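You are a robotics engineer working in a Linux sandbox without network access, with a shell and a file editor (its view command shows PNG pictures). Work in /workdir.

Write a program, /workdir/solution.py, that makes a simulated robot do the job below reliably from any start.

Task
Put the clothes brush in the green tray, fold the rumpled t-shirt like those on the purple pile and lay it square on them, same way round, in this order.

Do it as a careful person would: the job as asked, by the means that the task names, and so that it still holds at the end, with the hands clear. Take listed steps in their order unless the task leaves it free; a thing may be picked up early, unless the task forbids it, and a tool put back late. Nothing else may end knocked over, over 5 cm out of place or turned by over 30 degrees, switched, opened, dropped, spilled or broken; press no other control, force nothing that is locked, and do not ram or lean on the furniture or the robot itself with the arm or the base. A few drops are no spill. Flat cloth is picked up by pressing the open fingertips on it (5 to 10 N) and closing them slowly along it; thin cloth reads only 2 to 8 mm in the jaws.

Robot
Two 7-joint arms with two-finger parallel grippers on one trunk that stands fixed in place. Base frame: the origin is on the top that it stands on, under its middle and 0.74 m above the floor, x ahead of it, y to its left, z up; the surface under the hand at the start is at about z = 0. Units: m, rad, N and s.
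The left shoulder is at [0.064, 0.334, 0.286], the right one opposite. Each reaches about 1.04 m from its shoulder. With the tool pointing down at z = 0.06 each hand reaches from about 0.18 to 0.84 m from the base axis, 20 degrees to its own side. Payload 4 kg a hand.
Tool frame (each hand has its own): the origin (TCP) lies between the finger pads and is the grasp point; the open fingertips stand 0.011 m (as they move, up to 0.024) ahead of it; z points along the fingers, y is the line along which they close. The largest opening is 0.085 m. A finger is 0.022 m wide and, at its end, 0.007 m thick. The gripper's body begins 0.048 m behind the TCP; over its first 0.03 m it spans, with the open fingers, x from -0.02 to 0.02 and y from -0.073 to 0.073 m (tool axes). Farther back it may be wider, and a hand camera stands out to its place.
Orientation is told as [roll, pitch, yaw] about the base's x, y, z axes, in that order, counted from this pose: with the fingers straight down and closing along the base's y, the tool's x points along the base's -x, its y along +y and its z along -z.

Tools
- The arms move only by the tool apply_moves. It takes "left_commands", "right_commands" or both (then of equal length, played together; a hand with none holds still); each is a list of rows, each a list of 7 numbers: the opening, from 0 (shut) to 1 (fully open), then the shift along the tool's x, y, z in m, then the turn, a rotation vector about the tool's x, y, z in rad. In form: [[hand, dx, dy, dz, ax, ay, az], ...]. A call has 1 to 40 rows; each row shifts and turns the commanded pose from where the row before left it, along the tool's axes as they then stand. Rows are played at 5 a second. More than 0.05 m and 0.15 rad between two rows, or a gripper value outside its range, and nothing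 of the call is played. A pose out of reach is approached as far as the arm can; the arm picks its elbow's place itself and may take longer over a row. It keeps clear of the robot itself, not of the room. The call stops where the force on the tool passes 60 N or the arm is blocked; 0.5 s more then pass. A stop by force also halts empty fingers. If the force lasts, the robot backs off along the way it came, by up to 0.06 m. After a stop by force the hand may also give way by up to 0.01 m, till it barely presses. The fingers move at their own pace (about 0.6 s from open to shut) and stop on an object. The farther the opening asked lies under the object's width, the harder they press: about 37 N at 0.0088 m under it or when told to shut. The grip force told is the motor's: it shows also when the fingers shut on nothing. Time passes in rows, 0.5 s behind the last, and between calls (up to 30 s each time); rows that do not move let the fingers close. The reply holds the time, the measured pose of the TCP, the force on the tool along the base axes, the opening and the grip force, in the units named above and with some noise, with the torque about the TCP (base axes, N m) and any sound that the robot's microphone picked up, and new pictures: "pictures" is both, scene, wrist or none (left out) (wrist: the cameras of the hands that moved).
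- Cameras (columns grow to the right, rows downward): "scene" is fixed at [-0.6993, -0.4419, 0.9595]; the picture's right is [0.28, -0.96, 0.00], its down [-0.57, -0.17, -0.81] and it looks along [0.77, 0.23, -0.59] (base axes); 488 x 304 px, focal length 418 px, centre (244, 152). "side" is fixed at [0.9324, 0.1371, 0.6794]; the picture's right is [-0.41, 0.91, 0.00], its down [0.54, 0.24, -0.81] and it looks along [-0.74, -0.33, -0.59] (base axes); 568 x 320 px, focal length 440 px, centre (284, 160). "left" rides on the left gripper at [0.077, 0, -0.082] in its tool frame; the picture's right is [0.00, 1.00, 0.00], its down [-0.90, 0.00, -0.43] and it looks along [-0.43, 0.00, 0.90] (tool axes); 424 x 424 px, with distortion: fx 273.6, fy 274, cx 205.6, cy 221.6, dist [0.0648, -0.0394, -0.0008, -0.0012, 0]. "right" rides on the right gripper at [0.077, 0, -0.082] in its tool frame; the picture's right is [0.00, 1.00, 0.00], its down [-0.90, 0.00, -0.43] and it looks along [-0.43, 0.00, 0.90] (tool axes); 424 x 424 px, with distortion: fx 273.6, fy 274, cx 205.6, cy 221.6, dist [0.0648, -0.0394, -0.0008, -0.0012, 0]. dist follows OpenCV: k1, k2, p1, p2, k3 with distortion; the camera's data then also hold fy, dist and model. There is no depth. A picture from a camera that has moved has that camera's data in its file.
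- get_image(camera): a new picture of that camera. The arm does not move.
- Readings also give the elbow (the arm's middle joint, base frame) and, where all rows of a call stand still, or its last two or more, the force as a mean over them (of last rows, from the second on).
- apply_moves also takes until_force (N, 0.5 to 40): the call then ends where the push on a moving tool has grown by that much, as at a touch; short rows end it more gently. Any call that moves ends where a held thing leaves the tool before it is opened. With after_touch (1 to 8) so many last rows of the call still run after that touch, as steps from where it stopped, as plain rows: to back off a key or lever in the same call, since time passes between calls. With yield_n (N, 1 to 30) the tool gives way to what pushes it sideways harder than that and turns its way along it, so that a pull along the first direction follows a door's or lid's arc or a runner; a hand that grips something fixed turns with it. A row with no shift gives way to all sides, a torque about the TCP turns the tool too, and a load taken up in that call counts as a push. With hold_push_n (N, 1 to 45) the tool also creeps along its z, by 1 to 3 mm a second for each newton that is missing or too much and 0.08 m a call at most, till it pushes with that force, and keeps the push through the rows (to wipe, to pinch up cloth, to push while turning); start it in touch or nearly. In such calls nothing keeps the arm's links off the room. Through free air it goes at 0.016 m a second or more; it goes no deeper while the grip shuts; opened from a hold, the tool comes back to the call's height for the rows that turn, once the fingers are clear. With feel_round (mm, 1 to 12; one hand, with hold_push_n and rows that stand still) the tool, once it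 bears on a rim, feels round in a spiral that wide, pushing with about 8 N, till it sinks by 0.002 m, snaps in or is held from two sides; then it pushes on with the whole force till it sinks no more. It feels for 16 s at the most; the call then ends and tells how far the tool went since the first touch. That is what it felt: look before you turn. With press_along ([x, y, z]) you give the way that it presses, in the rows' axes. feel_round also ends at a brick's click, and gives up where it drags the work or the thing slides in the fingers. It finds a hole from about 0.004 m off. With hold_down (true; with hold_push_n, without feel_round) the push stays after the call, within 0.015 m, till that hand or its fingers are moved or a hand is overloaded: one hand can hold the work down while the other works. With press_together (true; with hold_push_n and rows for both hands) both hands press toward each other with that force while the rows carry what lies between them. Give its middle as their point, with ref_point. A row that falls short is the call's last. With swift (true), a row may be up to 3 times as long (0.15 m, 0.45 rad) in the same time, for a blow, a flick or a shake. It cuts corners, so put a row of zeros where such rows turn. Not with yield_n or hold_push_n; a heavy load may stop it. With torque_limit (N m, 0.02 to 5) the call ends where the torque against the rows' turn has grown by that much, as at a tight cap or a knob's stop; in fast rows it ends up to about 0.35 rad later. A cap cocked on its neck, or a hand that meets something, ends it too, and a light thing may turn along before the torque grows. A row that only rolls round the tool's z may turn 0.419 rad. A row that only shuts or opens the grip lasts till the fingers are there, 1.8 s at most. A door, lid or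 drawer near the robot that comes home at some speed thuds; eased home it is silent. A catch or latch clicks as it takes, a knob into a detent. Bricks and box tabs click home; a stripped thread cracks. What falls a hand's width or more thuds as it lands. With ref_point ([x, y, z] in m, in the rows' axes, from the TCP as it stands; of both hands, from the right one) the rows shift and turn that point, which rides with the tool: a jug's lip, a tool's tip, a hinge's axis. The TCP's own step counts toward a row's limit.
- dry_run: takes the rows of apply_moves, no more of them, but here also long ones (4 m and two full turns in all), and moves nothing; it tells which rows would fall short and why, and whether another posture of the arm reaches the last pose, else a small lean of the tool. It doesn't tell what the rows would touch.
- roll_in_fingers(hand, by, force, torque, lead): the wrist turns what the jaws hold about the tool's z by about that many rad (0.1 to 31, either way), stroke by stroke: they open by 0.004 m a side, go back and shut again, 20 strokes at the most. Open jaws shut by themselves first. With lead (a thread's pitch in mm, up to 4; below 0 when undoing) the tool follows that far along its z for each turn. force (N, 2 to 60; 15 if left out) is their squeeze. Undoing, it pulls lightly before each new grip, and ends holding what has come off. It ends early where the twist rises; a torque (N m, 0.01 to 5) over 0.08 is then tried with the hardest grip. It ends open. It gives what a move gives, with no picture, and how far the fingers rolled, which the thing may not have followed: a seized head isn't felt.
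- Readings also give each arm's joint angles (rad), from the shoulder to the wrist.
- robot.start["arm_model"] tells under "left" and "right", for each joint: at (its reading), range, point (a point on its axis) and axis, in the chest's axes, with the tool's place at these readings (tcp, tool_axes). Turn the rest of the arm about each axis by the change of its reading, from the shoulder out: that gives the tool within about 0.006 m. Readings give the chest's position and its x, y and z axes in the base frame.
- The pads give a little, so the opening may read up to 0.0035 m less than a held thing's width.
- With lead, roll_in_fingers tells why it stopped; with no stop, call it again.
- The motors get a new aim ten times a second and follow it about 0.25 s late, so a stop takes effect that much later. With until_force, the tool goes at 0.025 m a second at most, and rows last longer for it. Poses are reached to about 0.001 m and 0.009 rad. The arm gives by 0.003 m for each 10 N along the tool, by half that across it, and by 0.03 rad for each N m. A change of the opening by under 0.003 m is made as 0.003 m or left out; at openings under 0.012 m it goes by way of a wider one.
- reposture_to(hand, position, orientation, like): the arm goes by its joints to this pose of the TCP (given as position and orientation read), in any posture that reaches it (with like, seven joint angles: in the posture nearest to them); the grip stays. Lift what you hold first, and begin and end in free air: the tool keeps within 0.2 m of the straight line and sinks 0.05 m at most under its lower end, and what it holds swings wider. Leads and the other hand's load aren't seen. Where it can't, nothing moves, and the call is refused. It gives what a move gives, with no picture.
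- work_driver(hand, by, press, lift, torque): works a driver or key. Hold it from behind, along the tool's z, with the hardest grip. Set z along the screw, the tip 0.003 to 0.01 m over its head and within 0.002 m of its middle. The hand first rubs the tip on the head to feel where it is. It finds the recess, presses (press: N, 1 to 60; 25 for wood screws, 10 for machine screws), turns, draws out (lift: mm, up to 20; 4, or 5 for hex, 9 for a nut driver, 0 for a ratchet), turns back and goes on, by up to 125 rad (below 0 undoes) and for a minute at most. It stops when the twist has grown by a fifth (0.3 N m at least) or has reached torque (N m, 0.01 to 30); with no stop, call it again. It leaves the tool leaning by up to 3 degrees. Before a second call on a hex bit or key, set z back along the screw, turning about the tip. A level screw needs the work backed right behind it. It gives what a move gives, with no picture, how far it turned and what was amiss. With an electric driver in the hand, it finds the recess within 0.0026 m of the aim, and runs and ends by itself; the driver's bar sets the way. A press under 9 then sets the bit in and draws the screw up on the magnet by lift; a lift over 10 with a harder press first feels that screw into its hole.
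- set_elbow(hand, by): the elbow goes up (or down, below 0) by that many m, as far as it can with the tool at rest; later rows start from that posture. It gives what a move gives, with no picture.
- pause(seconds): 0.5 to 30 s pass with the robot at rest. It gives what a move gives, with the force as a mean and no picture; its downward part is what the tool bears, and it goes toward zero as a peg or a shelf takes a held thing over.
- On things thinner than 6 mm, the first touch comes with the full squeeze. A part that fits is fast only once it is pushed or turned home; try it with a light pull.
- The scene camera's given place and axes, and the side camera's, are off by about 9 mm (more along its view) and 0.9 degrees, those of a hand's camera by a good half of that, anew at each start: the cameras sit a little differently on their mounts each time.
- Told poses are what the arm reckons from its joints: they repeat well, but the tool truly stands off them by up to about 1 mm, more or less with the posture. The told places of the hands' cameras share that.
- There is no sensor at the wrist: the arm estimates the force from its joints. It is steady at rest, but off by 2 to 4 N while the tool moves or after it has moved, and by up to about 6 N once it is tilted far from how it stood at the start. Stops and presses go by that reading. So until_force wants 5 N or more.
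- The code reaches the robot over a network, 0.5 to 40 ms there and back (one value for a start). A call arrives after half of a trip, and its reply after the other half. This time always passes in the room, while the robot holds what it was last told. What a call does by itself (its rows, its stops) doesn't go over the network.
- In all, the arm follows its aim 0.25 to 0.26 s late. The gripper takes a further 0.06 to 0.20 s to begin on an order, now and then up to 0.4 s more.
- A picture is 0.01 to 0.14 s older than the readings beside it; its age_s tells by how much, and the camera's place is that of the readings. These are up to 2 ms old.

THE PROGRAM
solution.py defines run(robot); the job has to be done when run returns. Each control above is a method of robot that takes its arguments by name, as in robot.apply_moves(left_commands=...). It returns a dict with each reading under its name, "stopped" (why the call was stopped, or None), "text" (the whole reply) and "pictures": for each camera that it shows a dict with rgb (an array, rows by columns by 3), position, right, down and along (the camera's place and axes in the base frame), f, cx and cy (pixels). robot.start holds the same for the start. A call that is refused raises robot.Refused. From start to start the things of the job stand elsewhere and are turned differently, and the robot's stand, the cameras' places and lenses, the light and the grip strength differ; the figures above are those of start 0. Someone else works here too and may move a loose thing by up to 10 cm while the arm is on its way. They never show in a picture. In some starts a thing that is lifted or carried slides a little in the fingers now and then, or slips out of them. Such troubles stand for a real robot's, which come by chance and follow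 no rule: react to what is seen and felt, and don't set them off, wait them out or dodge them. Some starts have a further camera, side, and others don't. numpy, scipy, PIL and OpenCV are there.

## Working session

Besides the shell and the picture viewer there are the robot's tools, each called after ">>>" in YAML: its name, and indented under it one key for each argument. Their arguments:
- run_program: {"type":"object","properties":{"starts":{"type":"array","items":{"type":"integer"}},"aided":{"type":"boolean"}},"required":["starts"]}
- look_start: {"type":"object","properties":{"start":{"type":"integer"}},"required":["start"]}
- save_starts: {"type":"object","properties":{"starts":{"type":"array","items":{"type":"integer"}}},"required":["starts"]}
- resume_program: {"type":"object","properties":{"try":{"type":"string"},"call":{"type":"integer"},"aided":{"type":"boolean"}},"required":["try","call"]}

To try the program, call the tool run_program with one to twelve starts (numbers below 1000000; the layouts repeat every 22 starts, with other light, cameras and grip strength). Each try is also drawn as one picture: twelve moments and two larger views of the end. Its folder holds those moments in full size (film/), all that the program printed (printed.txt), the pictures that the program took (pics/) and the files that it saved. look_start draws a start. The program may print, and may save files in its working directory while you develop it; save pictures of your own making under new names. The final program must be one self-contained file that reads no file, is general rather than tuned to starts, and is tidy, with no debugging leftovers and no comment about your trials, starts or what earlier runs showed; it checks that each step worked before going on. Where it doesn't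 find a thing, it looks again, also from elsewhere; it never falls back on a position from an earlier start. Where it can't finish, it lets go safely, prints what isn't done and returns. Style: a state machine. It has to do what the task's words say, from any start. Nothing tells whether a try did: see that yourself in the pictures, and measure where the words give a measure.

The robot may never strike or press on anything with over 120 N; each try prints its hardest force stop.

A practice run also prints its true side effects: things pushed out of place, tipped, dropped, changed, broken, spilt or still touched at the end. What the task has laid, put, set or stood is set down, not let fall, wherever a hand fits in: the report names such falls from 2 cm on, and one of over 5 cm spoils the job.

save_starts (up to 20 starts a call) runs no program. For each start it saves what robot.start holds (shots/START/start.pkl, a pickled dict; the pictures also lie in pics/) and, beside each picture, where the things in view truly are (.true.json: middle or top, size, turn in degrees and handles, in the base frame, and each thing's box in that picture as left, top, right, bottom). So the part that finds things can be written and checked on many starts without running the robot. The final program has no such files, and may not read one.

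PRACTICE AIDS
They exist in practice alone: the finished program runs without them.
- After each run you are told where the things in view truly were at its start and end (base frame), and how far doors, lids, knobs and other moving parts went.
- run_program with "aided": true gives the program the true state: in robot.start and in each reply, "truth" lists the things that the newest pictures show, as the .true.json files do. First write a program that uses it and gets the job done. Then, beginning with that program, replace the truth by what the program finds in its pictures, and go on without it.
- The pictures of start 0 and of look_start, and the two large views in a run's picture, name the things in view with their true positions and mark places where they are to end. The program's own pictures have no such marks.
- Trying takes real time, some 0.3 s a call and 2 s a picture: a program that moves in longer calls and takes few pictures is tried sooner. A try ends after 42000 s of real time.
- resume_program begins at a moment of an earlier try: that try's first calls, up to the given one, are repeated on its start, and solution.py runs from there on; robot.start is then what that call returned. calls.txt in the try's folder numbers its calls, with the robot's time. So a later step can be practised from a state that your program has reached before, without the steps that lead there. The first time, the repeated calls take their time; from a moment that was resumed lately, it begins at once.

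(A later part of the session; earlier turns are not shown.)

```bash
cd /workdir; cat dev/src/40_shirt.py
```

```text
# ----------------------------------------------------------------------------- the shirt

# The spread shirt in its own plane: x across, y from the hem to the collar.
HEM, ARMPIT, CUFF, SLEEVE, NECK, THROAT = 0.152, 0.152 + 0.24j, 0.195 + 0.227j, 0.245 + 0.305j, 0.052 + 0.42j, 0.403j
HALF_OUTLINE = np.array([HEM, ARMPIT, CUFF, SLEEVE, NECK])
OUTLINE = np.concatenate([HALF_OUTLINE, [THROAT], -np.conj(HALF_OUTLINE[::-1])])
OFF_SHIRT = outside(drawn(OUTLINE))
MIDDLE = 0.22j
EMBLEM, EMBLEM_MIDDLE = Box(0.285j, 1j, 0.08, 0.125), 0.274j
# Where the shirt is taken hold of: a point, and the way in from there. Foot and yoke are on a side fold's crease.
HOLDS = {"hem": (HEM, unit(-1 + 1j)), "sleeve": (SLEEVE, unit(-1 - 0.22j)),
         "shoulder": (0.13 + 0.3735j, unit(-0.51 - 0.86j)), "foot": (0.076 + 0.022j, 0), "yoke": (0.07 + 0.365j, 0)}
INSET = 0.024  # of a pinch, from the outline
STRIP_WIDTH = 0.17  # with both sides folded; it widens a little when it is lifted


def sided(own, side):
    return own if side > 0 else -np.conj(own)


def hold_point(name, side):
    point, inward = HOLDS[name]
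    return sided(point + INSET * inward, side)


@dataclass
class Lie:
    """How the shirt lies: placed at `origin`, turned by `turn`, and flat but for one crease.

    What would be to the right of the line through `crease` along `ridge` is folded over to its left.
    The fields may be arrays, to try many lies at once.
    """
    origin: complex
    turn: complex
    crease: complex = -9j
    ridge: complex = 1

    def spread(self, own):
        return self.origin + self.turn * own

    def own(self, point):
        return (point - self.origin) / self.turn

    def depth(self, point):
        return cross(self.ridge, point - self.crease)

    def across(self, point):
        return mirror(point, self.crease, self.ridge)

    def place(self, own):
        point = self.spread(own)
        return np.where(self.depth(point) < 0, self.across(point), point)

    def layers(self, point):
        """The signed distances of a point from the unfolded part and from the flap."""
        return at(OFF_SHIRT, self.own(point)), at(OFF_SHIRT, self.own(self.across(point)))

    def off(self, point):
        return np.maximum(np.minimum(*self.layers(point)), -self.depth(point))

    def falls_open(self, first, second):
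        """Whether the shirt's body is rid of the crease when it hangs from these two of its own points."""
        if self.depth(self.spread(np.array([HEM, -HEM, ARMPIT + 0.1j, -np.conj(ARMPIT + 0.1j), THROAT]))).min() > -0.015:
            return True
        sides, line = np.sign(self.depth(self.spread(np.array([first, second])))), unit(second - first)
        down = self.turn * 1j * line * np.sign(cross(line, MIDDLE - first))
        return sides[0] != sides[1] or sides[0] * cross(self.ridge, down) < -0.4


def fit_lie(mask, creased):
    """The lie that best explains a silhouette, and its misfit in metres."""
    distance, contour = outside(mask), border(mask)
    edge, outline, middle = spaced(contour, 64), spaced(OUTLINE, 56), GRID[mask].mean()
    rng = np.random.default_rng(0)

    def lies(params):
        x, y, angle, offset, slant = np.moveaxis(params[..., None], -2, 0)
        turn, ridge = np.exp(1j * angle), np.exp(1j * slant)
        return Lie(x + 1j * y - turn * MIDDLE, turn, middle - 1j * ridge * offset, ridge)

    def misfit(params):
        lie = lies(params)
        return (np.clip(at(distance, lie.place(outline)), 0, 0.04).mean(1)
                + np.minimum(np.abs(lie.off(edge)), 0.04).mean(1))

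    creases = [(9.0, 0.0)]
    if creased:
        ring = flat(cv2.approxPolyDP(np.float32(xyz(hull(contour), 0)[:, :2]), 0.01, True)[:, 0])
        sides = np.roll(ring, -1) - ring
        creases = [(cross(unit(sides[k]), middle - ring[k]), np.angle(sides[k]))
                   for k in np.argsort(-np.abs(sides))[:7] if abs(sides[k]) > 0.07]
    fits = [minimise(misfit, rng.uniform(-1, 1, (4000, 5)) * [0.12, 0.12, np.pi, 0, 0]
                     + [middle.real, middle.imag, 0, *crease], [0.02, 0.02, 0.12, 0.006, 0.03]) for crease in creases]
    params, cost = min(fits, key=lambda fit: fit[1])
    return Lie(*(complex(value[0]) for value in vars(lies(params)).values())), cost


@dataclass
class Grip:
    """A place to pinch, and the direction for the jaws to close in."""
    point: complex
    closing: complex
    height: float = 0.002  # of the fingertips
    doubt: float = 0.0  # the cost of its perhaps taking the wrong part


class Cloth:
    """The shirt as seen from above: its silhouette, what shows of its print, and the cells that were hidden."""

    def __init__(self, mask, emblem, hidden):
        self.mask, self.emblem, self.hidden, self.points = mask, emblem, hidden, GRID[mask]
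        self.middle = self.points.mean()

    @staticmethod
    def extreme(points, outward):
        reach = dot(outward, points)
        foremost = (reach > reach.max() - 0.005) & (np.abs(points - points[reach.argmax()]) < 0.04)
        return points[foremost].mean() + 0.003 * outward

    def edge(self, near, outward, breadth=FINGER_WIDTH):
        """Where a line through a point leaves the cloth."""
        offsets = (self.points - near) / outward
        offsets = offsets[(np.abs(offsets.real) < 0.06) & (np.abs(offsets.imag) < breadth / 2)]
        if not len(offsets):
            raise Setback("an edge of the shirt was not found")
        return near + outward * (offsets.real.max() + CELL / 2)

    def tip_grip(self, tip, inset=0.014):
        inward = unit(self.points[np.abs(self.points - tip) < 0.05].mean() - tip)
        return Grip(tip + inset * inward, 1j * inward)

    def tips(self):
        """The corners that stick out."""
        found = []
        for outward in np.exp(1j * np.arange(0, 2 * np.pi, 0.13)):
            tip = self.extreme(self.points, outward)
            bulk = np.mean(at(self.mask, tip + 0.04 * np.exp(1j * np.arange(0, 2 * np.pi, 0.1))))
            found.append((bulk, tip))
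        tips = []
        for bulk, tip in sorted(found, key=lambda entry: entry[0]):
            if (bulk < 0.42 or len(tips) < 2) and at(self.mask, self.tip_grip(tip, 0.012).point) \
                    and all(abs(tip - other) > 0.05 for other in tips):
                tips.append(tip)
        return tips

    def hold_grip(self, lie, hold, partner):
        """The grip on a named part, or None if the part is missing or lies amid other cloth."""
        own, inward = (sided(value, hold[1]) for value in HOLDS[hold[0]])
        point = complex(lie.place(own))
        outward, closing = (unit(point - complex(lie.place(own + 0.005 * way)))
                            for way in (inward, 1j * unit(hold_point(*partner) - hold_point(*hold))))
        near = self.points[np.abs(self.points - point) < 0.05]
        if len(near) < 30:
            return None
        if lie.depth(point) < 0.05:
            tip = self.extreme(near, lie.ridge * np.sign(dot(lie.ridge, point - self.middle)))
            return self.tip_grip(tip, 0.02) if abs(tip - point) < 0.042 and hold[0] != "shoulder" else None
        if hold[0] == "shoulder":
            near = near[np.abs(cross(outward, near - point)) < 0.012]
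        tip = self.extreme(near, outward) if len(near) else np.inf
        if abs(tip - point) > 0.035:
            return None
        if max(lie.layers(point - INSET * outward)) < 0.02:  # with both fingers well in, the upper part comes alone
            return None if hold[0] == "shoulder" else Grip(tip - 1.6 * INSET * outward, outward, doubt=3.0)
        return Grip(tip - INSET * outward, outward if hold[0] == "hem" else closing)  # a pleat along it rolls a hem

    def crease_grips(self, lie, side, outset=0.0):
        """The grips for folding one side under."""
        foot, yoke = (lie.spread(hold_point(name, side) + side * outset) for name in ("foot", "yoke"))
        return {"foot": Grip(self.edge(foot, -1j * lie.turn) + 1j * lie.turn * HOLDS["foot"][0].imag, lie.turn),
                "yoke": Grip(yoke, lie.turn)}

    def squared(self, along):
        """A folded shirt's box, with its axis near `along`, and how far its edges stray from straight lines."""
        for _ in range(3):
            offsets = (self.points - self.middle) / along
            start, end = np.quantile(offsets.real, [0.002, 0.998])
            places = np.linspace(start + 0.02, end - 0.035, 12)
            slices = [offsets.imag[np.abs(offsets.real - place) < 0.008] for place in places]
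            right, left = np.array([(across.min(), across.max()) for across in slices]).T
            slope, shift = np.polyfit(places, (left + right) / 2, 1)
            box = Box(self.middle + along * ((start + end) / 2 * (1 + 1j * slope) + 1j * shift),
                      along * unit(1 + 1j * slope), end - start + CELL / 2, np.max(left - right))
            along = box.along
        return box, max(np.ptp(edge - np.polyval(np.polyfit(places, edge, 1), places)) for edge in (left, right))

    def trunk_lie(self, pivot, near, turn=0j, side=0):
        """The lie that puts an own point near a place and fits the body's edges, or those of one side of it."""
        trunk = spaced(OUTLINE, 100)
        trunk = trunk[(np.abs(trunk.real) < HEM + 0.001) & (side * trunk.real > -0.055)]
        centre, turn, _ = fit_outline(trunk - pivot, self.mask, self.hidden, near, 0.03, turn)
        return Lie(centre - turn * pivot, turn)

    def is_flat(self, lie, side):
        """Whether one side of the body and its middle lie flat; the sleeve may be tucked in."""
        off, across = lie.off(GRID), side * lie.own(GRID).real
        missing = (outside(self.mask | self.hidden) > 0.004) & (off < -0.01) & (across > -0.055) & (across < 0.125)
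        return area(missing) < 2e-4 and area(self.mask & (off > 0.025) & (across > -0.055)) < 3e-4

    def ready_side(self, side):
        """The lie of the shirt if it is face up and this side can be folded, or else None."""
        if area(self.emblem) < 8e-4:
            return None
        emblem = GRID[self.emblem].mean()
        lie = self.trunk_lie(EMBLEM_MIDDLE, emblem, side=side)
        return lie if abs(lie.own(emblem) - EMBLEM_MIDDLE) < 0.024 and self.is_flat(lie, side) else None

    def is_folded(self, lie, side):
        """Whether this side is folded at its crease, and the other side's sleeve lies out."""
        sleeve = lie.spread(-side * 0.176 + 1j * np.linspace(0.25, 0.34, 10))
        beyond = self.mask & (side * lie.own(GRID).real > STRIP_WIDTH / 2 + 0.017)
        return area(beyond) < 3e-4 and at(self.mask | self.hidden, sleeve).any()

    def face(self, lie):
        """1 if the unfolded part lies with its print up, -1 if down, 0 if that can't be told."""
        printed = GRID[self.emblem]
        near_emblem = EMBLEM.mask(0.025)
        up, down = (at(near_emblem, lie.own(points)).sum() * CELL ** 2 for points in (printed, lie.across(printed)))
        if max(up, down) > 4e-4:
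            return 1 if up > down else -1
        own = GRID[EMBLEM.mask()]
        bare = np.maximum(*lie.layers(lie.place(own))) > 0.015
        if bare.mean() < 0.3:
            return 0
        return -1 if np.median(lie.depth(lie.spread(own[bare]))) > 0 else 1
```

```bash
cd /workdir; cat dev/src/45_paths.py dev/src/48_brush.py dev/src/50_plans.py
```

```text
# ----------------------------------------------------------------------------- paths for pinching and carrying

TIP = 0.021  # the nearly shut fingertips stand so far ahead of the TCP
ON_CLOTH, HOVER = 0.002, 0.11  # heights of the fingertips
SWEEP = 0.03  # the opened fingers stroke so far on, to flatten the pleat that they held
UNFIT = 50.0
# The twists, and the tilts (splay + i pitch), from which the poses of a path are chosen.
NEAT_POSES = np.array([0, np.pi]), np.add.outer(np.arange(-8, 9) * 0.13, 1j * np.arange(-4, 5) * 0.2).ravel()
LOOSE_POSES = np.arange(20) * np.pi / 10, np.concatenate(
    [[0]] + [size * np.exp(2j * np.pi * np.arange(count) / count) for size, count in ((0.2, 6), (0.42, 8), (0.66, 8))])


@dataclass
class Plan:
    """Each hand's positions and axes: above its pinch, at it, and so on to the release, the sweep and above that."""
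    cost: float = UNFIT
    paths: dict = None
    lands: np.ndarray = None  # points where it will lie

    def part(self, rows):
        return {hand: (positions[rows], axes[rows]) for hand, (positions, axes) in self.paths.items()}

    def undone(self):
        """The way back from the pinch."""
        return replace(self, paths=self.part([0, 1, 0]))

    def widened(self, by):
        """The same plan with the hands so much farther apart."""
        shift = xyz(unit(flat(self.paths["left"][0] - self.paths["right"][0])) * by / 2, 0)
        return replace(self, paths={hand: (positions + SIDE[hand] * shift, axes)
                                    for hand, (positions, axes) in self.paths.items()})


def cheapest(plans):
    return min([Plan(), *plans], key=lambda plan: plan.cost)


class Ways:
    """The poses that a hand may have at each row of a track, and the best path through them.

    A row has the fingertips' x, y and z, and the angle along which the jaws should close. The tool may
    twist about the vertical, splay about the line of closing, and pitch about the pinched ridge.
    In `neat` work it only pitches, as the other two turns would wring the cloth.
    """

    def __init__(self, site, hand, track, neat):
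        twist, tilt = (values.ravel() for values in np.meshgrid(*(NEAT_POSES if neat else LOOSE_POSES)))
        yaw = track[:, 3:] + np.pi / 2 + twist
        tilt = tilt + (not neat) * easy_lean(hand, flat(track), track[:, 2] + TIP)[:, None] / np.exp(1j * yaw)
        skewed = np.abs(tilt[1].imag) > 0.15
        tilt[1] = tilt[1].real  # both fingertips have to meet the table
        splay = tilt.real
        self.axes = turn_about(2, yaw) @ turn_about(0, tilt.imag) @ tool_axes(0.0, splay + 0j)
        self.positions = track[:, None, :3] - TIP / 2 * self.axes[..., 2]
        self.positions[..., 2] += (TIP * np.cos(splay) + FINGER_WIDTH * np.abs(np.sin(splay))) / 2
        self.positions[[0, -1]] -= xyz(HOVER * flat(self.axes[[0, -1], ..., 2]), 0)  # it comes and goes lengthwise
        joints, strain = posture(hand, self.positions, self.axes)
        self.balls = np.float32(body(hand, joints, Arms.ELBOW_SLACK))
        gap = site.gap(self.balls)
        weight = np.full((len(track), 1), 1.5 / len(track))
        weight[[1, -3]] = [[1], [0.5]]
        self.cost = (weight * (np.sin(twist) ** 2 + 0.7 * strain + 0.5 * np.abs(tilt) ** 2)
                     + 0.3 * ramp(gap, 0.02, 0.003) + UNFIT * ((strain > 1.3) | (gap < 0)))
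        self.cost[1] += 1.5 * splay[1] ** 2 + UNFIT * (np.abs(splay[1]) > 0.95) + neat * UNFIT * skewed
        joints = np.float32(joints)
        squares = (joints ** 2).sum(-1)
        moves = squares[:-1, :, None] + squares[1:, None] - 2 * joints[:-1] @ joints[1:].transpose(0, 2, 1)
        wringing = (np.abs(np.angle(np.exp(1j * (twist[:, None] - twist))))
                    + (1 if neat else 0.2) * np.abs(splay[:-1, :, None] - splay[1:, None]))
        wringing[[0, -1]] *= 0.1
        self.moves = np.float32(0.25 * moves + UNFIT * (moves > 3) + (20 if neat else 0.8) * wringing)
        self.choose(0 * self.cost)

    def choose(self, extra):
        """Find the cheapest path, with these further costs of the poses."""
        total, came = self.cost[0] + extra[0], []
        for moves, cost in zip(self.moves, (self.cost + extra)[1:]):
            totals = np.float32(total[:, None]) + moves
            came.append(totals.argmin(0))
            total = totals.min(0) + cost
        picks = [total.argmin()]
        for origins in came[::-1]:
            picks.insert(0, origins[picks[0]])
        self.picks = np.arange(len(picks)), np.array(picks)
        self.total = total.min() - extra[self.picks].sum()


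def make_plan(site, tracks, neat, cost=0.0, sweep=SWEEP):
    """Paths along {hand: track}, from pinch to release, that keep the arms clear of everything."""
    ways, heading = {}, unit(sum(flat(track[-1] - track[-2]) for track in tracks.values()))
    for hand, track in tracks.items():
        swept, above = track[-1] + [*xyz(sweep * heading, 0.004), 0], np.array([0, 0, HOVER, 0])
        ways[hand] = Ways(site, hand, np.vstack([track[0] + above, track, swept, swept + above]), neat)
        if ways[hand].total >= UNFIT:
            return Plan()

    def arm(hand):
        if hand in ways:
            return ways[hand].balls[ways[hand].picks]
        return body(hand, RESTS[hand], Arms.ELBOW_SLACK)[None]

    def nearness(gap):
        return 0.15 * ramp(gap, 0.04, 0.015) + 2 * ramp(gap, 0.018, 0.008)

    for care in (0.1, 0.4, 1.0):
        for hand, way in ways.items():
            gap = gap_between(way.balls, arm(OTHER[hand])[:, None])
            extra = nearness(gap)
            extra[[0, -1]] += 0.3 * ramp(gap[[0, -1]], 0.09, 0.03)
            way.choose(care * extra)
    gap = gap_between(arm("left"), arm("right"))
    cost += sum(way.total for way in ways.values()) + nearness(gap).sum() + UNFIT * (gap.min() < 0.008)
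    return Plan(cost, {hand: (way.positions[way.picks], way.axes[way.picks]) for hand, way in ways.items()})


# ----------------------------------------------------------------------------- planning for the brush

def brush_poses(hand, point, height, yaw, tilt):
    """Poses for a grip on the level brush, and above it: their strain, and the arm's body."""
    axes = tool_axes(yaw, tilt * np.exp(1j * yaw))
    joints, strain = posture(hand, xyz(point, np.array([height, 0.24])), axes[..., None, :, :])
    return axes, strain.max(-1), body(hand, joints)


def plan_into_tray(site, hand, tilt):
    """The cost and the tool's axes for setting the brush down in the tray."""
    askew = np.array([0, 0, 0.2, 0.2, -0.2, -0.2])
    axes, strain, balls = brush_poses(hand, site.tray.centre, BRUSH_HEIGHT,
                                      np.angle(site.tray.along) + askew + np.pi * np.arange(6), tilt)
    cost = strain + 2 * np.abs(askew) + ramp(gap_between(balls[..., 4:, :], MAST_BALLS).min(-1), 0.05, 0.01)
    cost += UNFIT * (strain > 1.3)
    return cost.min(), axes[cost.argmin()]


def plan_brush(site, brush, height):
    """The hand, tilt and tool axes for taking the brush, such that it can go on into the tray."""
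    options = []
    for hand in HANDS:
        for tilt in np.arange(-6, 7) * 0.1:
            axes, strain, balls = brush_poses(hand, brush.centre, height,
                                              np.angle(brush.along) + np.array([0, np.pi]), tilt)
            cost = strain + tilt ** 2 + ramp(site.gap(balls[..., :-2, :]).min(-1), 0.02, 0.003) + UNFIT * (strain > 1.3)
            options.append((cost.min() + min(plan_into_tray(site, hand, tilt)[0], 20), hand, tilt, axes[cost.argmin()]))
    cost, *choice = min(options, key=lambda option: option[0])
    if cost >= UNFIT:
        raise Setback("the brush is out of reach")
    return choice


# ----------------------------------------------------------------------------- planning the folds

# The shirt lies face up. Each fold is made by pinching up its crease, so that the flap hangs, and by setting the
# crease down again with the flap beneath. The first side fold also takes the shirt to where it can be stacked
# from, and the cross fold is set down on the pile.
LAY_HEIGHT = 0.012  # of the fingertips, where they let go
TUCK = [(0.155, 0.14), (0.004, LAY_HEIGHT)]  # how a crease is set down: distance behind its place, and height
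TAUT = 0.008  # a crease is stretched by so much
CHEST, CHEST_SPAN = 0.224, 0.1  # from the collar to the cross fold, and between the two pinches on it
OVERHANG = 0.03  # the folded shirt first hangs so far over the pile's edge, and is then drawn up
HARDEST_FOLD = 20.0  # a plan that costs more is not worth trying


def plan_second_fold(site, foot, yoke, side):
    """Fold a side under where the shirt lies."""
    up = unit(yoke - foot)
    outward = side * up / 1j
    inward, height, taut = through([(0, ON_CLOTH, 0)] + [(*key, TAUT / 2) for key in TUCK], [4, 4]).T
    tracks = [np.column_stack([xyz(point - inward * outward + taut * away, height), np.angle(outward) + 0 * height])
              for point, away in ((foot, -up), (yoke, up))]
    return cheapest(make_plan(site, dict(zip(hands, tracks)), neat=True) for hands in (HANDS, HANDS[::-1]))


def plan_stack(site, start, up, height=0.001):
    """Lift the strip by its cross fold, carry it to the pile's collar end, and draw it on to the pile."""
    pile, hang = site.pile, CHEST - 0.02
    end = pile.centre + pile.along * (PILE_LENGTH / 2 - hang)
    top, brink, low = PILE_HEIGHT + hang + 0.03, PILE_HEIGHT + hang - OVERHANG, PILE_HEIGHT + 0.022
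    keys = [(start, height), (start, 0.7 * hang), (start, top), (end + (hang + 0.035) * pile.along, top),
            (end + (hang + 0.035) * pile.along, brink + 0.005), (end + (hang - 0.02) * pile.along, brink),
            (end + 0.015 * pile.along, low + 0.006), (end, low)]
    plans = []
    for way in (1, -1):
        first, last = np.angle(way * up), np.angle(way * pile.along)
        early = np.clip(last - first, -0.55, 0.55)
        angles = [first, first + early / 2, first + early] + [last] * 5
        x, y, height, angle = through([(point.real, point.imag, z, turn) for (point, z), turn in zip(keys, angles)],
                                      [2, 2, 6, 1, 1, 4, 1]).T
        across = 0.5j * CHEST_SPAN * np.exp(1j * angle)
        plans.append(make_plan(site, {hand: np.column_stack([xyz(x + 1j * y + SIDE[hand] * across, height), angle])
                                      for hand in HANDS}, neat=True, sweep=0))
    return cheapest(plans)


# ----------------------------------------------------------------------------- planning where to lay the shirt

DRAG = 0.055  # cloth that is laid down is pulled this much farther, to smooth it
LIFT_ROWS = 5


def crowding(left, right):
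    """The cost of the arms' nearness, with the hands above these points."""
    apart = np.minimum(off_segment(left, BASE["right"], right), off_segment(right, BASE["left"], left))
    crossed = ((cross(left - BASE["left"], BASE["right"] - BASE["left"])
                * cross(left - BASE["left"], right - BASE["left"]) < 0)
               & (cross(right - BASE["right"], BASE["left"] - BASE["right"])
                  * cross(right - BASE["right"], left - BASE["right"]) < 0))
    return ramp(apart, 0.22, 0.135) + 9 * crossed


def elbowing(left, right):
    """The same for points so near each other that the tools have to lean apart."""
    middle = (left + right) / 2
    natural = unit(unit(BASE["left"] - middle) - unit(BASE["right"] - middle))
    reach = np.maximum(np.abs(left - BASE["left"]), np.abs(right - BASE["right"]))
    return ramp(reach, 0.6, 0.76) + ramp(dot(natural, unit(left - right)), 0.25, -0.15)


def two_hands(site, left, right, nearness=crowding):
    """A rough cost of the hands working at these points of the table."""
    return at(site.ease["left"], left) + at(site.ease["right"], right) + nearness(left, right)


def any_two_hands(site, *stops, nearness=crowding):
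    """The same for pairs of points in turn, whichever hand takes which."""
    return np.min([np.max([two_hands(site, *pair[::way], nearness) for pair in stops], 0) for way in (1, -1)], 0)


def stretching(left, right):
    """A rough cost of the hands reaching a crease, along which alone their tools can lean."""
    offsets = np.array([left - BASE["left"], right - BASE["right"]]) / unit(left - right)
    return ramp(np.hypot(offsets.imag, np.maximum(np.abs(offsets.real) - 0.27, 0)), 0.66, 0.69).sum(0)


def aloft(site, hand, point):
    """A rough cost of a hand being high above a point."""
    reach = np.abs(point - BASE[hand])
    return (ramp(reach, 0.78, 0.93) + ramp(reach, 0.24, 0.15) + ramp(off_segment(0, BASE[hand], point), 0.2, 0.12)
            + ramp(off_segment(BASE[OTHER[hand]], BASE[hand], point), 0.26, 0.16) + ramp(at(site.tall, point), 0.08, 0.05))


def finishing_cost(site, spread, side):
    """A rough cost of folding this side and stacking a shirt whose own points `spread` takes to the table."""
    crease, pile = np.array([hold_point("foot", side), hold_point("yoke", side)]), site.pile
    pair = np.array([0.5, -0.5]) * CHEST_SPAN
    at_pile = np.array([max(elbowing(*(pile.centre + pile.along * (end + 1j * way * pair))) for end in (-0.09, 0.14))
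                        for way in (1, -1)])
    return (any_two_hands(site, spread(crease), spread(crease - side * TUCK[0][0]))
            + np.min([two_hands(site, *spread(1j * (NECK.imag - CHEST) - way * pair), elbowing) + extra
                      for way, extra in zip((1, -1), at_pile - at_pile.min())], 0))


class Lays:
    """The places where cloth that hangs from the hands could be laid, and what they cost.

    `shape` has points of the laid cloth: x from the right hand to the left one, y behind the hands.
    Cloth that is `folding` hangs from a crease.
    """

    def __init__(self, site, hands, span, shape, folding=False):
        self.site, self.span, self.shape, self.folding = site, span, shape, folding
        self.length = shape.imag.max()
        self.rear = self.length + DRAG + 0.03  # so far behind its place the cloth is let down
        self.end, self.back, side = (values.ravel() for values in np.meshgrid(
            GRID[::4, ::4][site.room[::4, ::4] > 0.02], np.exp(1j * np.arange(40) * np.pi / 20), (1, -1)[:len(hands)]))
        self.line = self.back / (1j * side)
        self.cost = 0.6 * sum(at(site.ease[hand], self.place(SIDE[hand] * span / 2)) for hand in hands)
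        self.keep(self.cost < 3)
        stops = {hand: self.place(SIDE[hand] * span / 2 + 1j * np.linspace(0, self.rear, 7)) for hand in hands}
        for hand in hands:
            skimmed = self.place(SIDE[hand] * span / 2 + 1j * np.linspace(0.015 - SWEEP, DRAG + 0.04, 5))
            self.cost += 0.6 * aloft(site, hand, stops[hand][1:]).max(0) + ramp(at(site.room, skimmed).min(0), 0.05, 0.02)
        if len(hands) == 2:
            self.cost += 0.6 * crowding(**stops)[[0, -1]].sum(0)
        self.keep(self.cost < 4)
        for room, shift, weight, most in ((site.room, 0, 1.0, 0.03), (site.clear, 1j * (DRAG + 0.015), 0.5, 0.07)):
            room = at(room, self.place(shape + shift))
            cramped = ramp(room, 0.035, 0.0)
            self.cost += weight * (0.5 * cramped.max(0) + 3 * cramped.mean(0))
            self.keep(room.min(0) > -most)
        self.keep(np.argsort(self.cost)[:30000 if folding else 8000])

    def keep(self, which):
        self.end, self.back, self.line, self.cost = (values[which] for values in
                                                     (self.end, self.back, self.line, self.cost))

    def place(self, points):
        """Where each lay takes these points of the shape."""
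        return self.end + np.multiply.outer(np.real(points), self.line) + np.multiply.outer(np.imag(points), self.back)

    def unlike(self, k):
        """How far each lay is from this one."""
        return np.abs(self.end - self.end[k]) + 0.15 * (np.abs(self.back - self.back[k]) + np.abs(self.line - self.line[k]))

    def tracks(self, k, grips, middle):
        """Lift the cloth until it hangs, carry it over, and pull it down along the table."""
        points, low = [grip.point for grip in grips.values()], min(grip.height for grip in grips.values())
        centre, first_line = np.mean(points), points[0] - points[-1]
        start, finish = np.angle(first_line / 1j), np.angle(self.line[k] / 1j)
        top = self.length + 0.07
        # The way down: distance behind the place, height, and the rows that lead there.
        descent = [(self.rear, top, 7), (self.rear - 0.01, self.length + 0.02, 1)]
        if self.folding:
            span = abs(first_line) + TAUT
            descent += [(DRAG + 0.175, 0.16, 2), (*TUCK[0], 2), (*TUCK[1], 4)]
        else:
            span = self.span
            descent += [(DRAG + 0.09, 0.09, 4), (DRAG + 0.035, 0.035, 2), (0.035, 0.03, 2), (0.015, LAY_HEIGHT, 1)]
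        keys = [(centre, low, start, abs(first_line), 1), ((centre + middle) / 2, top + low, start, span, 0)]
        keys += [(self.end[k] + behind * self.back[k], height, finish, span, 0) for behind, height, _ in descent]
        x, y, height, angle, width, twisted = through([(point.real, point.imag, *rest) for point, *rest in keys],
                                                      [LIFT_ROWS] + [rows for _, _, rows in descent]).T
        tracks = {}
        for hand, grip in grips.items():
            point = x + 1j * y + SIDE[hand] * 0.5j * width * np.exp(1j * angle)
            closing = angle if len(grips) == 2 else np.unwrap(np.angle(point - BASE[hand]))
            twist = np.angle((grip.closing / np.exp(1j * closing[0])) ** 2) / 2
            tracks[hand] = np.column_stack([xyz(point, height), closing + twist * (twisted if len(grips) == 2 else 1)])
        return tracks

    def plan(self, grips, middle, outlook, tries=6):
        """The best plan from these grips, counting the cost of the work to come after each lay."""
        cost, best = self.cost + outlook, Plan()
        for hand, grip in grips.items():
            over = self.place(SIDE[hand] * self.span / 2 + 1j * self.rear)
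            cost += 0.3 * aloft(self.site, hand, np.linspace((grip.point + middle) / 2, over, 6)[1:-1]).max(0)
        for _ in range(tries):
            if not len(cost) or cost.min() + 1 > best.cost:
                break
            k = cost.argmin()
            plan = make_plan(self.site, self.tracks(k, grips, middle), self.folding, cost[k])
            best = cheapest([best, replace(plan, lands=self.place(self.shape)[:, k])])
            cost[self.unlike(k) < (0.01 if self.folding else 0.12)] = np.inf
        return best


def plan_draw_out(site, middle, grips):
    """Lift the shirt by one of these grips and lay it out as a strip."""
    strip = spaced(np.array([0, 0.08 + 0.2j, 0.06 + 0.38j, 0.52j, -0.06 + 0.38j, -0.08 + 0.2j]), 24)
    best = Plan()
    for hand in HANDS:
        lays = Lays(site, [hand], 0.0, strip)
        outlook = np.mean([any_two_hands(site, lays.place(np.array([0.02j, end]))) for end in (0.42j, 0.5j)], 0)
        for grip in sorted(grips, key=lambda grip: grip.doubt):
            if aloft(site, hand, grip.point) < 4 and grip.doubt + 1 < best.cost:
                best = cheapest([best, lays.plan({hand: grip}, middle, outlook + grip.doubt, tries=3)])
    return best


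def plan_open_strip(site, cloth, ends):
    """Lift a strip by both ends, so that it unrolls, and lay it out."""
    sail = spaced(np.array([0.25, 0.2 + 0.18j, 0.08 + 0.3j, -0.08 + 0.3j, -0.2 + 0.18j, -0.25]), 30)
    lays = Lays(site, HANDS, abs(ends[0].point - ends[1].point) + 0.03, np.append(sail, 0.55 * sail + 0.05j))
    outlook = np.mean([np.minimum(*(extra + any_two_hands(site, lays.place(sided(np.array([end, 0.07 + 0.27j]), side)))
                                    for end, extra in ((0.24, 0), (-0.24, 1)))) for side in (1, -1)], 0)
    return cheapest(lays.plan(dict(zip(HANDS, grips)), cloth.middle, outlook) for grips in (ends, ends[::-1])
                    if two_hands(site, grips[0].point, grips[1].point) < 9)


# The ways to hang the shirt: the left and the right hand's hold, and the chance that it then lies flat.
HANGS = {((left, side), (right, side if left != right else -side)): chance for side in (1, -1)
         for left, right, chance in (("hem", "hem", 0.7), ("hem", "sleeve", 0.4), ("sleeve", "hem", 0.4),
                                     ("shoulder", "shoulder", 0.2), ("sleeve", "sleeve", 0))}
# The ways to hang it for the first side fold.
FOLDS = [((left, side), (right, side)) for side in (1, -1) for left, right in (("foot", "yoke"), ("yoke", "foot"))]


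class Strategy:
    """Looks several lays ahead, to get the shirt flat and face up, and then to where it can be stacked from."""

    ONE_MORE, HOPELESS, REHEARSALS = 3.0, 40.0, 12

    def __init__(self, site):
        self.site, self.lays, self.again, self.outlook = site, {}, {}, {}
        for fold in FOLDS:
            self.outlook[fold] = self.rehearse(fold)
        best = {fold: self.lowest(fold) for fold in FOLDS}
        retake, finish = {}, {}
        for hang in HANGS:
            spread = self.spreader(hang)
            holds = {other: spread(np.array([hold_point(*hold) for hold in other])) for other in (*HANGS, *FOLDS)}
            retake[hang] = {other: two_hands(site, *holds[other]) for other in HANGS}
            finish[hang] = 99 * self.face_down(spread) + np.min(
                [two_hands(site, *holds[fold]) + stretching(*holds[fold]) + best[fold] for fold in FOLDS], 0)
            best[hang] = self.HOPELESS
        for _ in range(12):
            for hang, chance in HANGS.items():
                again = self.ONE_MORE + np.min([retake[hang][other] + best[other] for other in HANGS], 0)
                self.again[hang], self.outlook[hang] = again, again + chance * np.minimum(finish[hang] - again, 0)
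                best[hang] = self.lowest(hang)

    @staticmethod
    def kind(hang):
        return hang[0][0], hang[1][0]

    @staticmethod
    def face_down(spread):
        middle, across, up = spread(MIDDLE + np.array([0, 0.01, 0.01j]))
        return cross(across - middle, up - middle) < 0

    def lowest(self, hang):
        return (self.lays[self.kind(hang)].cost + self.outlook[hang]).min(initial=self.HOPELESS)

    def spreader(self, hang):
        """The function that takes points of the face-up shirt to where each lay of this hang puts them."""
        left, right = (hold_point(*hold) for hold in hang)

        def hanging(own):
            point = (own - (left + right) / 2) / unit(left - right)
            return point.real + 1j * np.abs(point.imag)

        if self.kind(hang) not in self.lays:
            outline = spaced(OUTLINE, 36)
            shape = hanging(np.concatenate([OUTLINE, outline, MIDDLE + 0.55 * (outline[::2] - MIDDLE),
                                            np.linspace(left, right, 6)]))
            if hang[0][0] == hang[1][0]:
                shape = np.clip(shape.real, -0.195, 0.195) + 1j * shape.imag  # loose sleeves need little room
            self.lays[self.kind(hang)] = Lays(self.site, HANDS, abs(left - right), shape, hang in FOLDS)
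        return lambda own: self.lays[self.kind(hang)].place(hanging(own))

    def rehearse(self, fold):
        """Plan what follows the most promising lays of a first fold; return its cost, which is UNFIT for the rest."""
        spread, side = self.spreader(fold), -fold[0][1]
        lays = self.lays[self.kind(fold)]
        foot, yoke, chest, collar = spread(np.array([hold_point("foot", side), hold_point("yoke", side),
                                                     1j * (NECK.imag - CHEST), THROAT]))
        estimate = lays.cost + finishing_cost(self.site, spread, side) + 99 * self.face_down(spread)
        outlook = np.full(len(estimate), UNFIT)
        for _ in range(self.REHEARSALS):
            if estimate.min(initial=UNFIT) > self.HOPELESS / 2 or (outlook < 3).sum() >= 4:
                break
            k = estimate.argmin()
            cost = plan_stack(self.site, chest[k], unit(collar[k] - chest[k])).cost
            if cost < HARDEST_FOLD:
                outlook[k] = 0.6 * (cost + plan_second_fold(self.site, foot[k], yoke[k], side).cost)
            estimate += 4 * min(outlook[k] / 6, 2) * np.exp(-(lays.unlike(k) / 0.12) ** 2) + 99 * (lays.unlike(k) < 0.05)
        return outlook

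    def avoid(self, lie):
        """Note that no fold can be made where the shirt now lies."""
        ends = np.array([0, THROAT])
        for hang in HANGS:
            apart = np.abs(self.spreader(hang)(ends) - lie.spread(ends)[:, None]).max(0)
            self.outlook[hang] = self.outlook[hang] + 2 * self.ONE_MORE * np.exp(-(apart / 0.07) ** 2)

    def plan_first_fold(self, cloth, ready):
        """Of the {side: lie} that are ready, the side to fold first, and its plan."""
        options = []
        for fold in FOLDS:
            side = fold[0][1]
            if side in ready:
                grips = [cloth.crease_grips(ready[side], side)[name] for name, _ in fold]
                if two_hands(self.site, grips[0].point, grips[1].point) < 12:
                    lays = self.lays[self.kind(fold)]
                    options.append((side, lays.plan(dict(zip(HANDS, grips)), cloth.middle, self.outlook[fold], tries=4)))
        return min(options, key=lambda option: option[1].cost, default=(0, Plan()))

    def plan_hang(self, cloth, lie, recent):
        """The next hang and its plan; hangs like the `recent` ones are the less likely to help."""
        face, options, best = cloth.face(lie), [], (None, Plan())
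        for hang in HANGS:
            grips = cloth.hold_grip(lie, *hang), cloth.hold_grip(lie, *hang[::-1])
            if all(grips) and abs(grips[0].point - grips[1].point) > 0.08:
                mirrored = tuple((name, -side) for name, side in hang)
                opens = lie.falls_open(*(hold_point(*hold) for hold in hang))
                after = self.outlook if opens else self.again
                outlook = (((1 + face) * after[hang] + (1 - face) * after[mirrored]) / 2 + 2 * (not opens)
                           + 0.8 * sum(set(self.kind(hang)) == set(self.kind(other)) for other in recent)
                           + 0.5 * two_hands(self.site, grips[0].point, grips[1].point)
                           + grips[0].doubt + grips[1].doubt)
                lays = self.lays[self.kind(hang)]
                options.append(((lays.cost + outlook).min(initial=UNFIT), hang, lays, grips, outlook))
        for estimate, hang, lays, grips, outlook in sorted(options, key=lambda option: option[0]):
            if estimate + 1 < best[1].cost:
                plan = lays.plan(dict(zip(HANDS, grips)), cloth.middle, outlook)
                best = (hang, plan) if plan.cost < best[1].cost else best
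        return best
```

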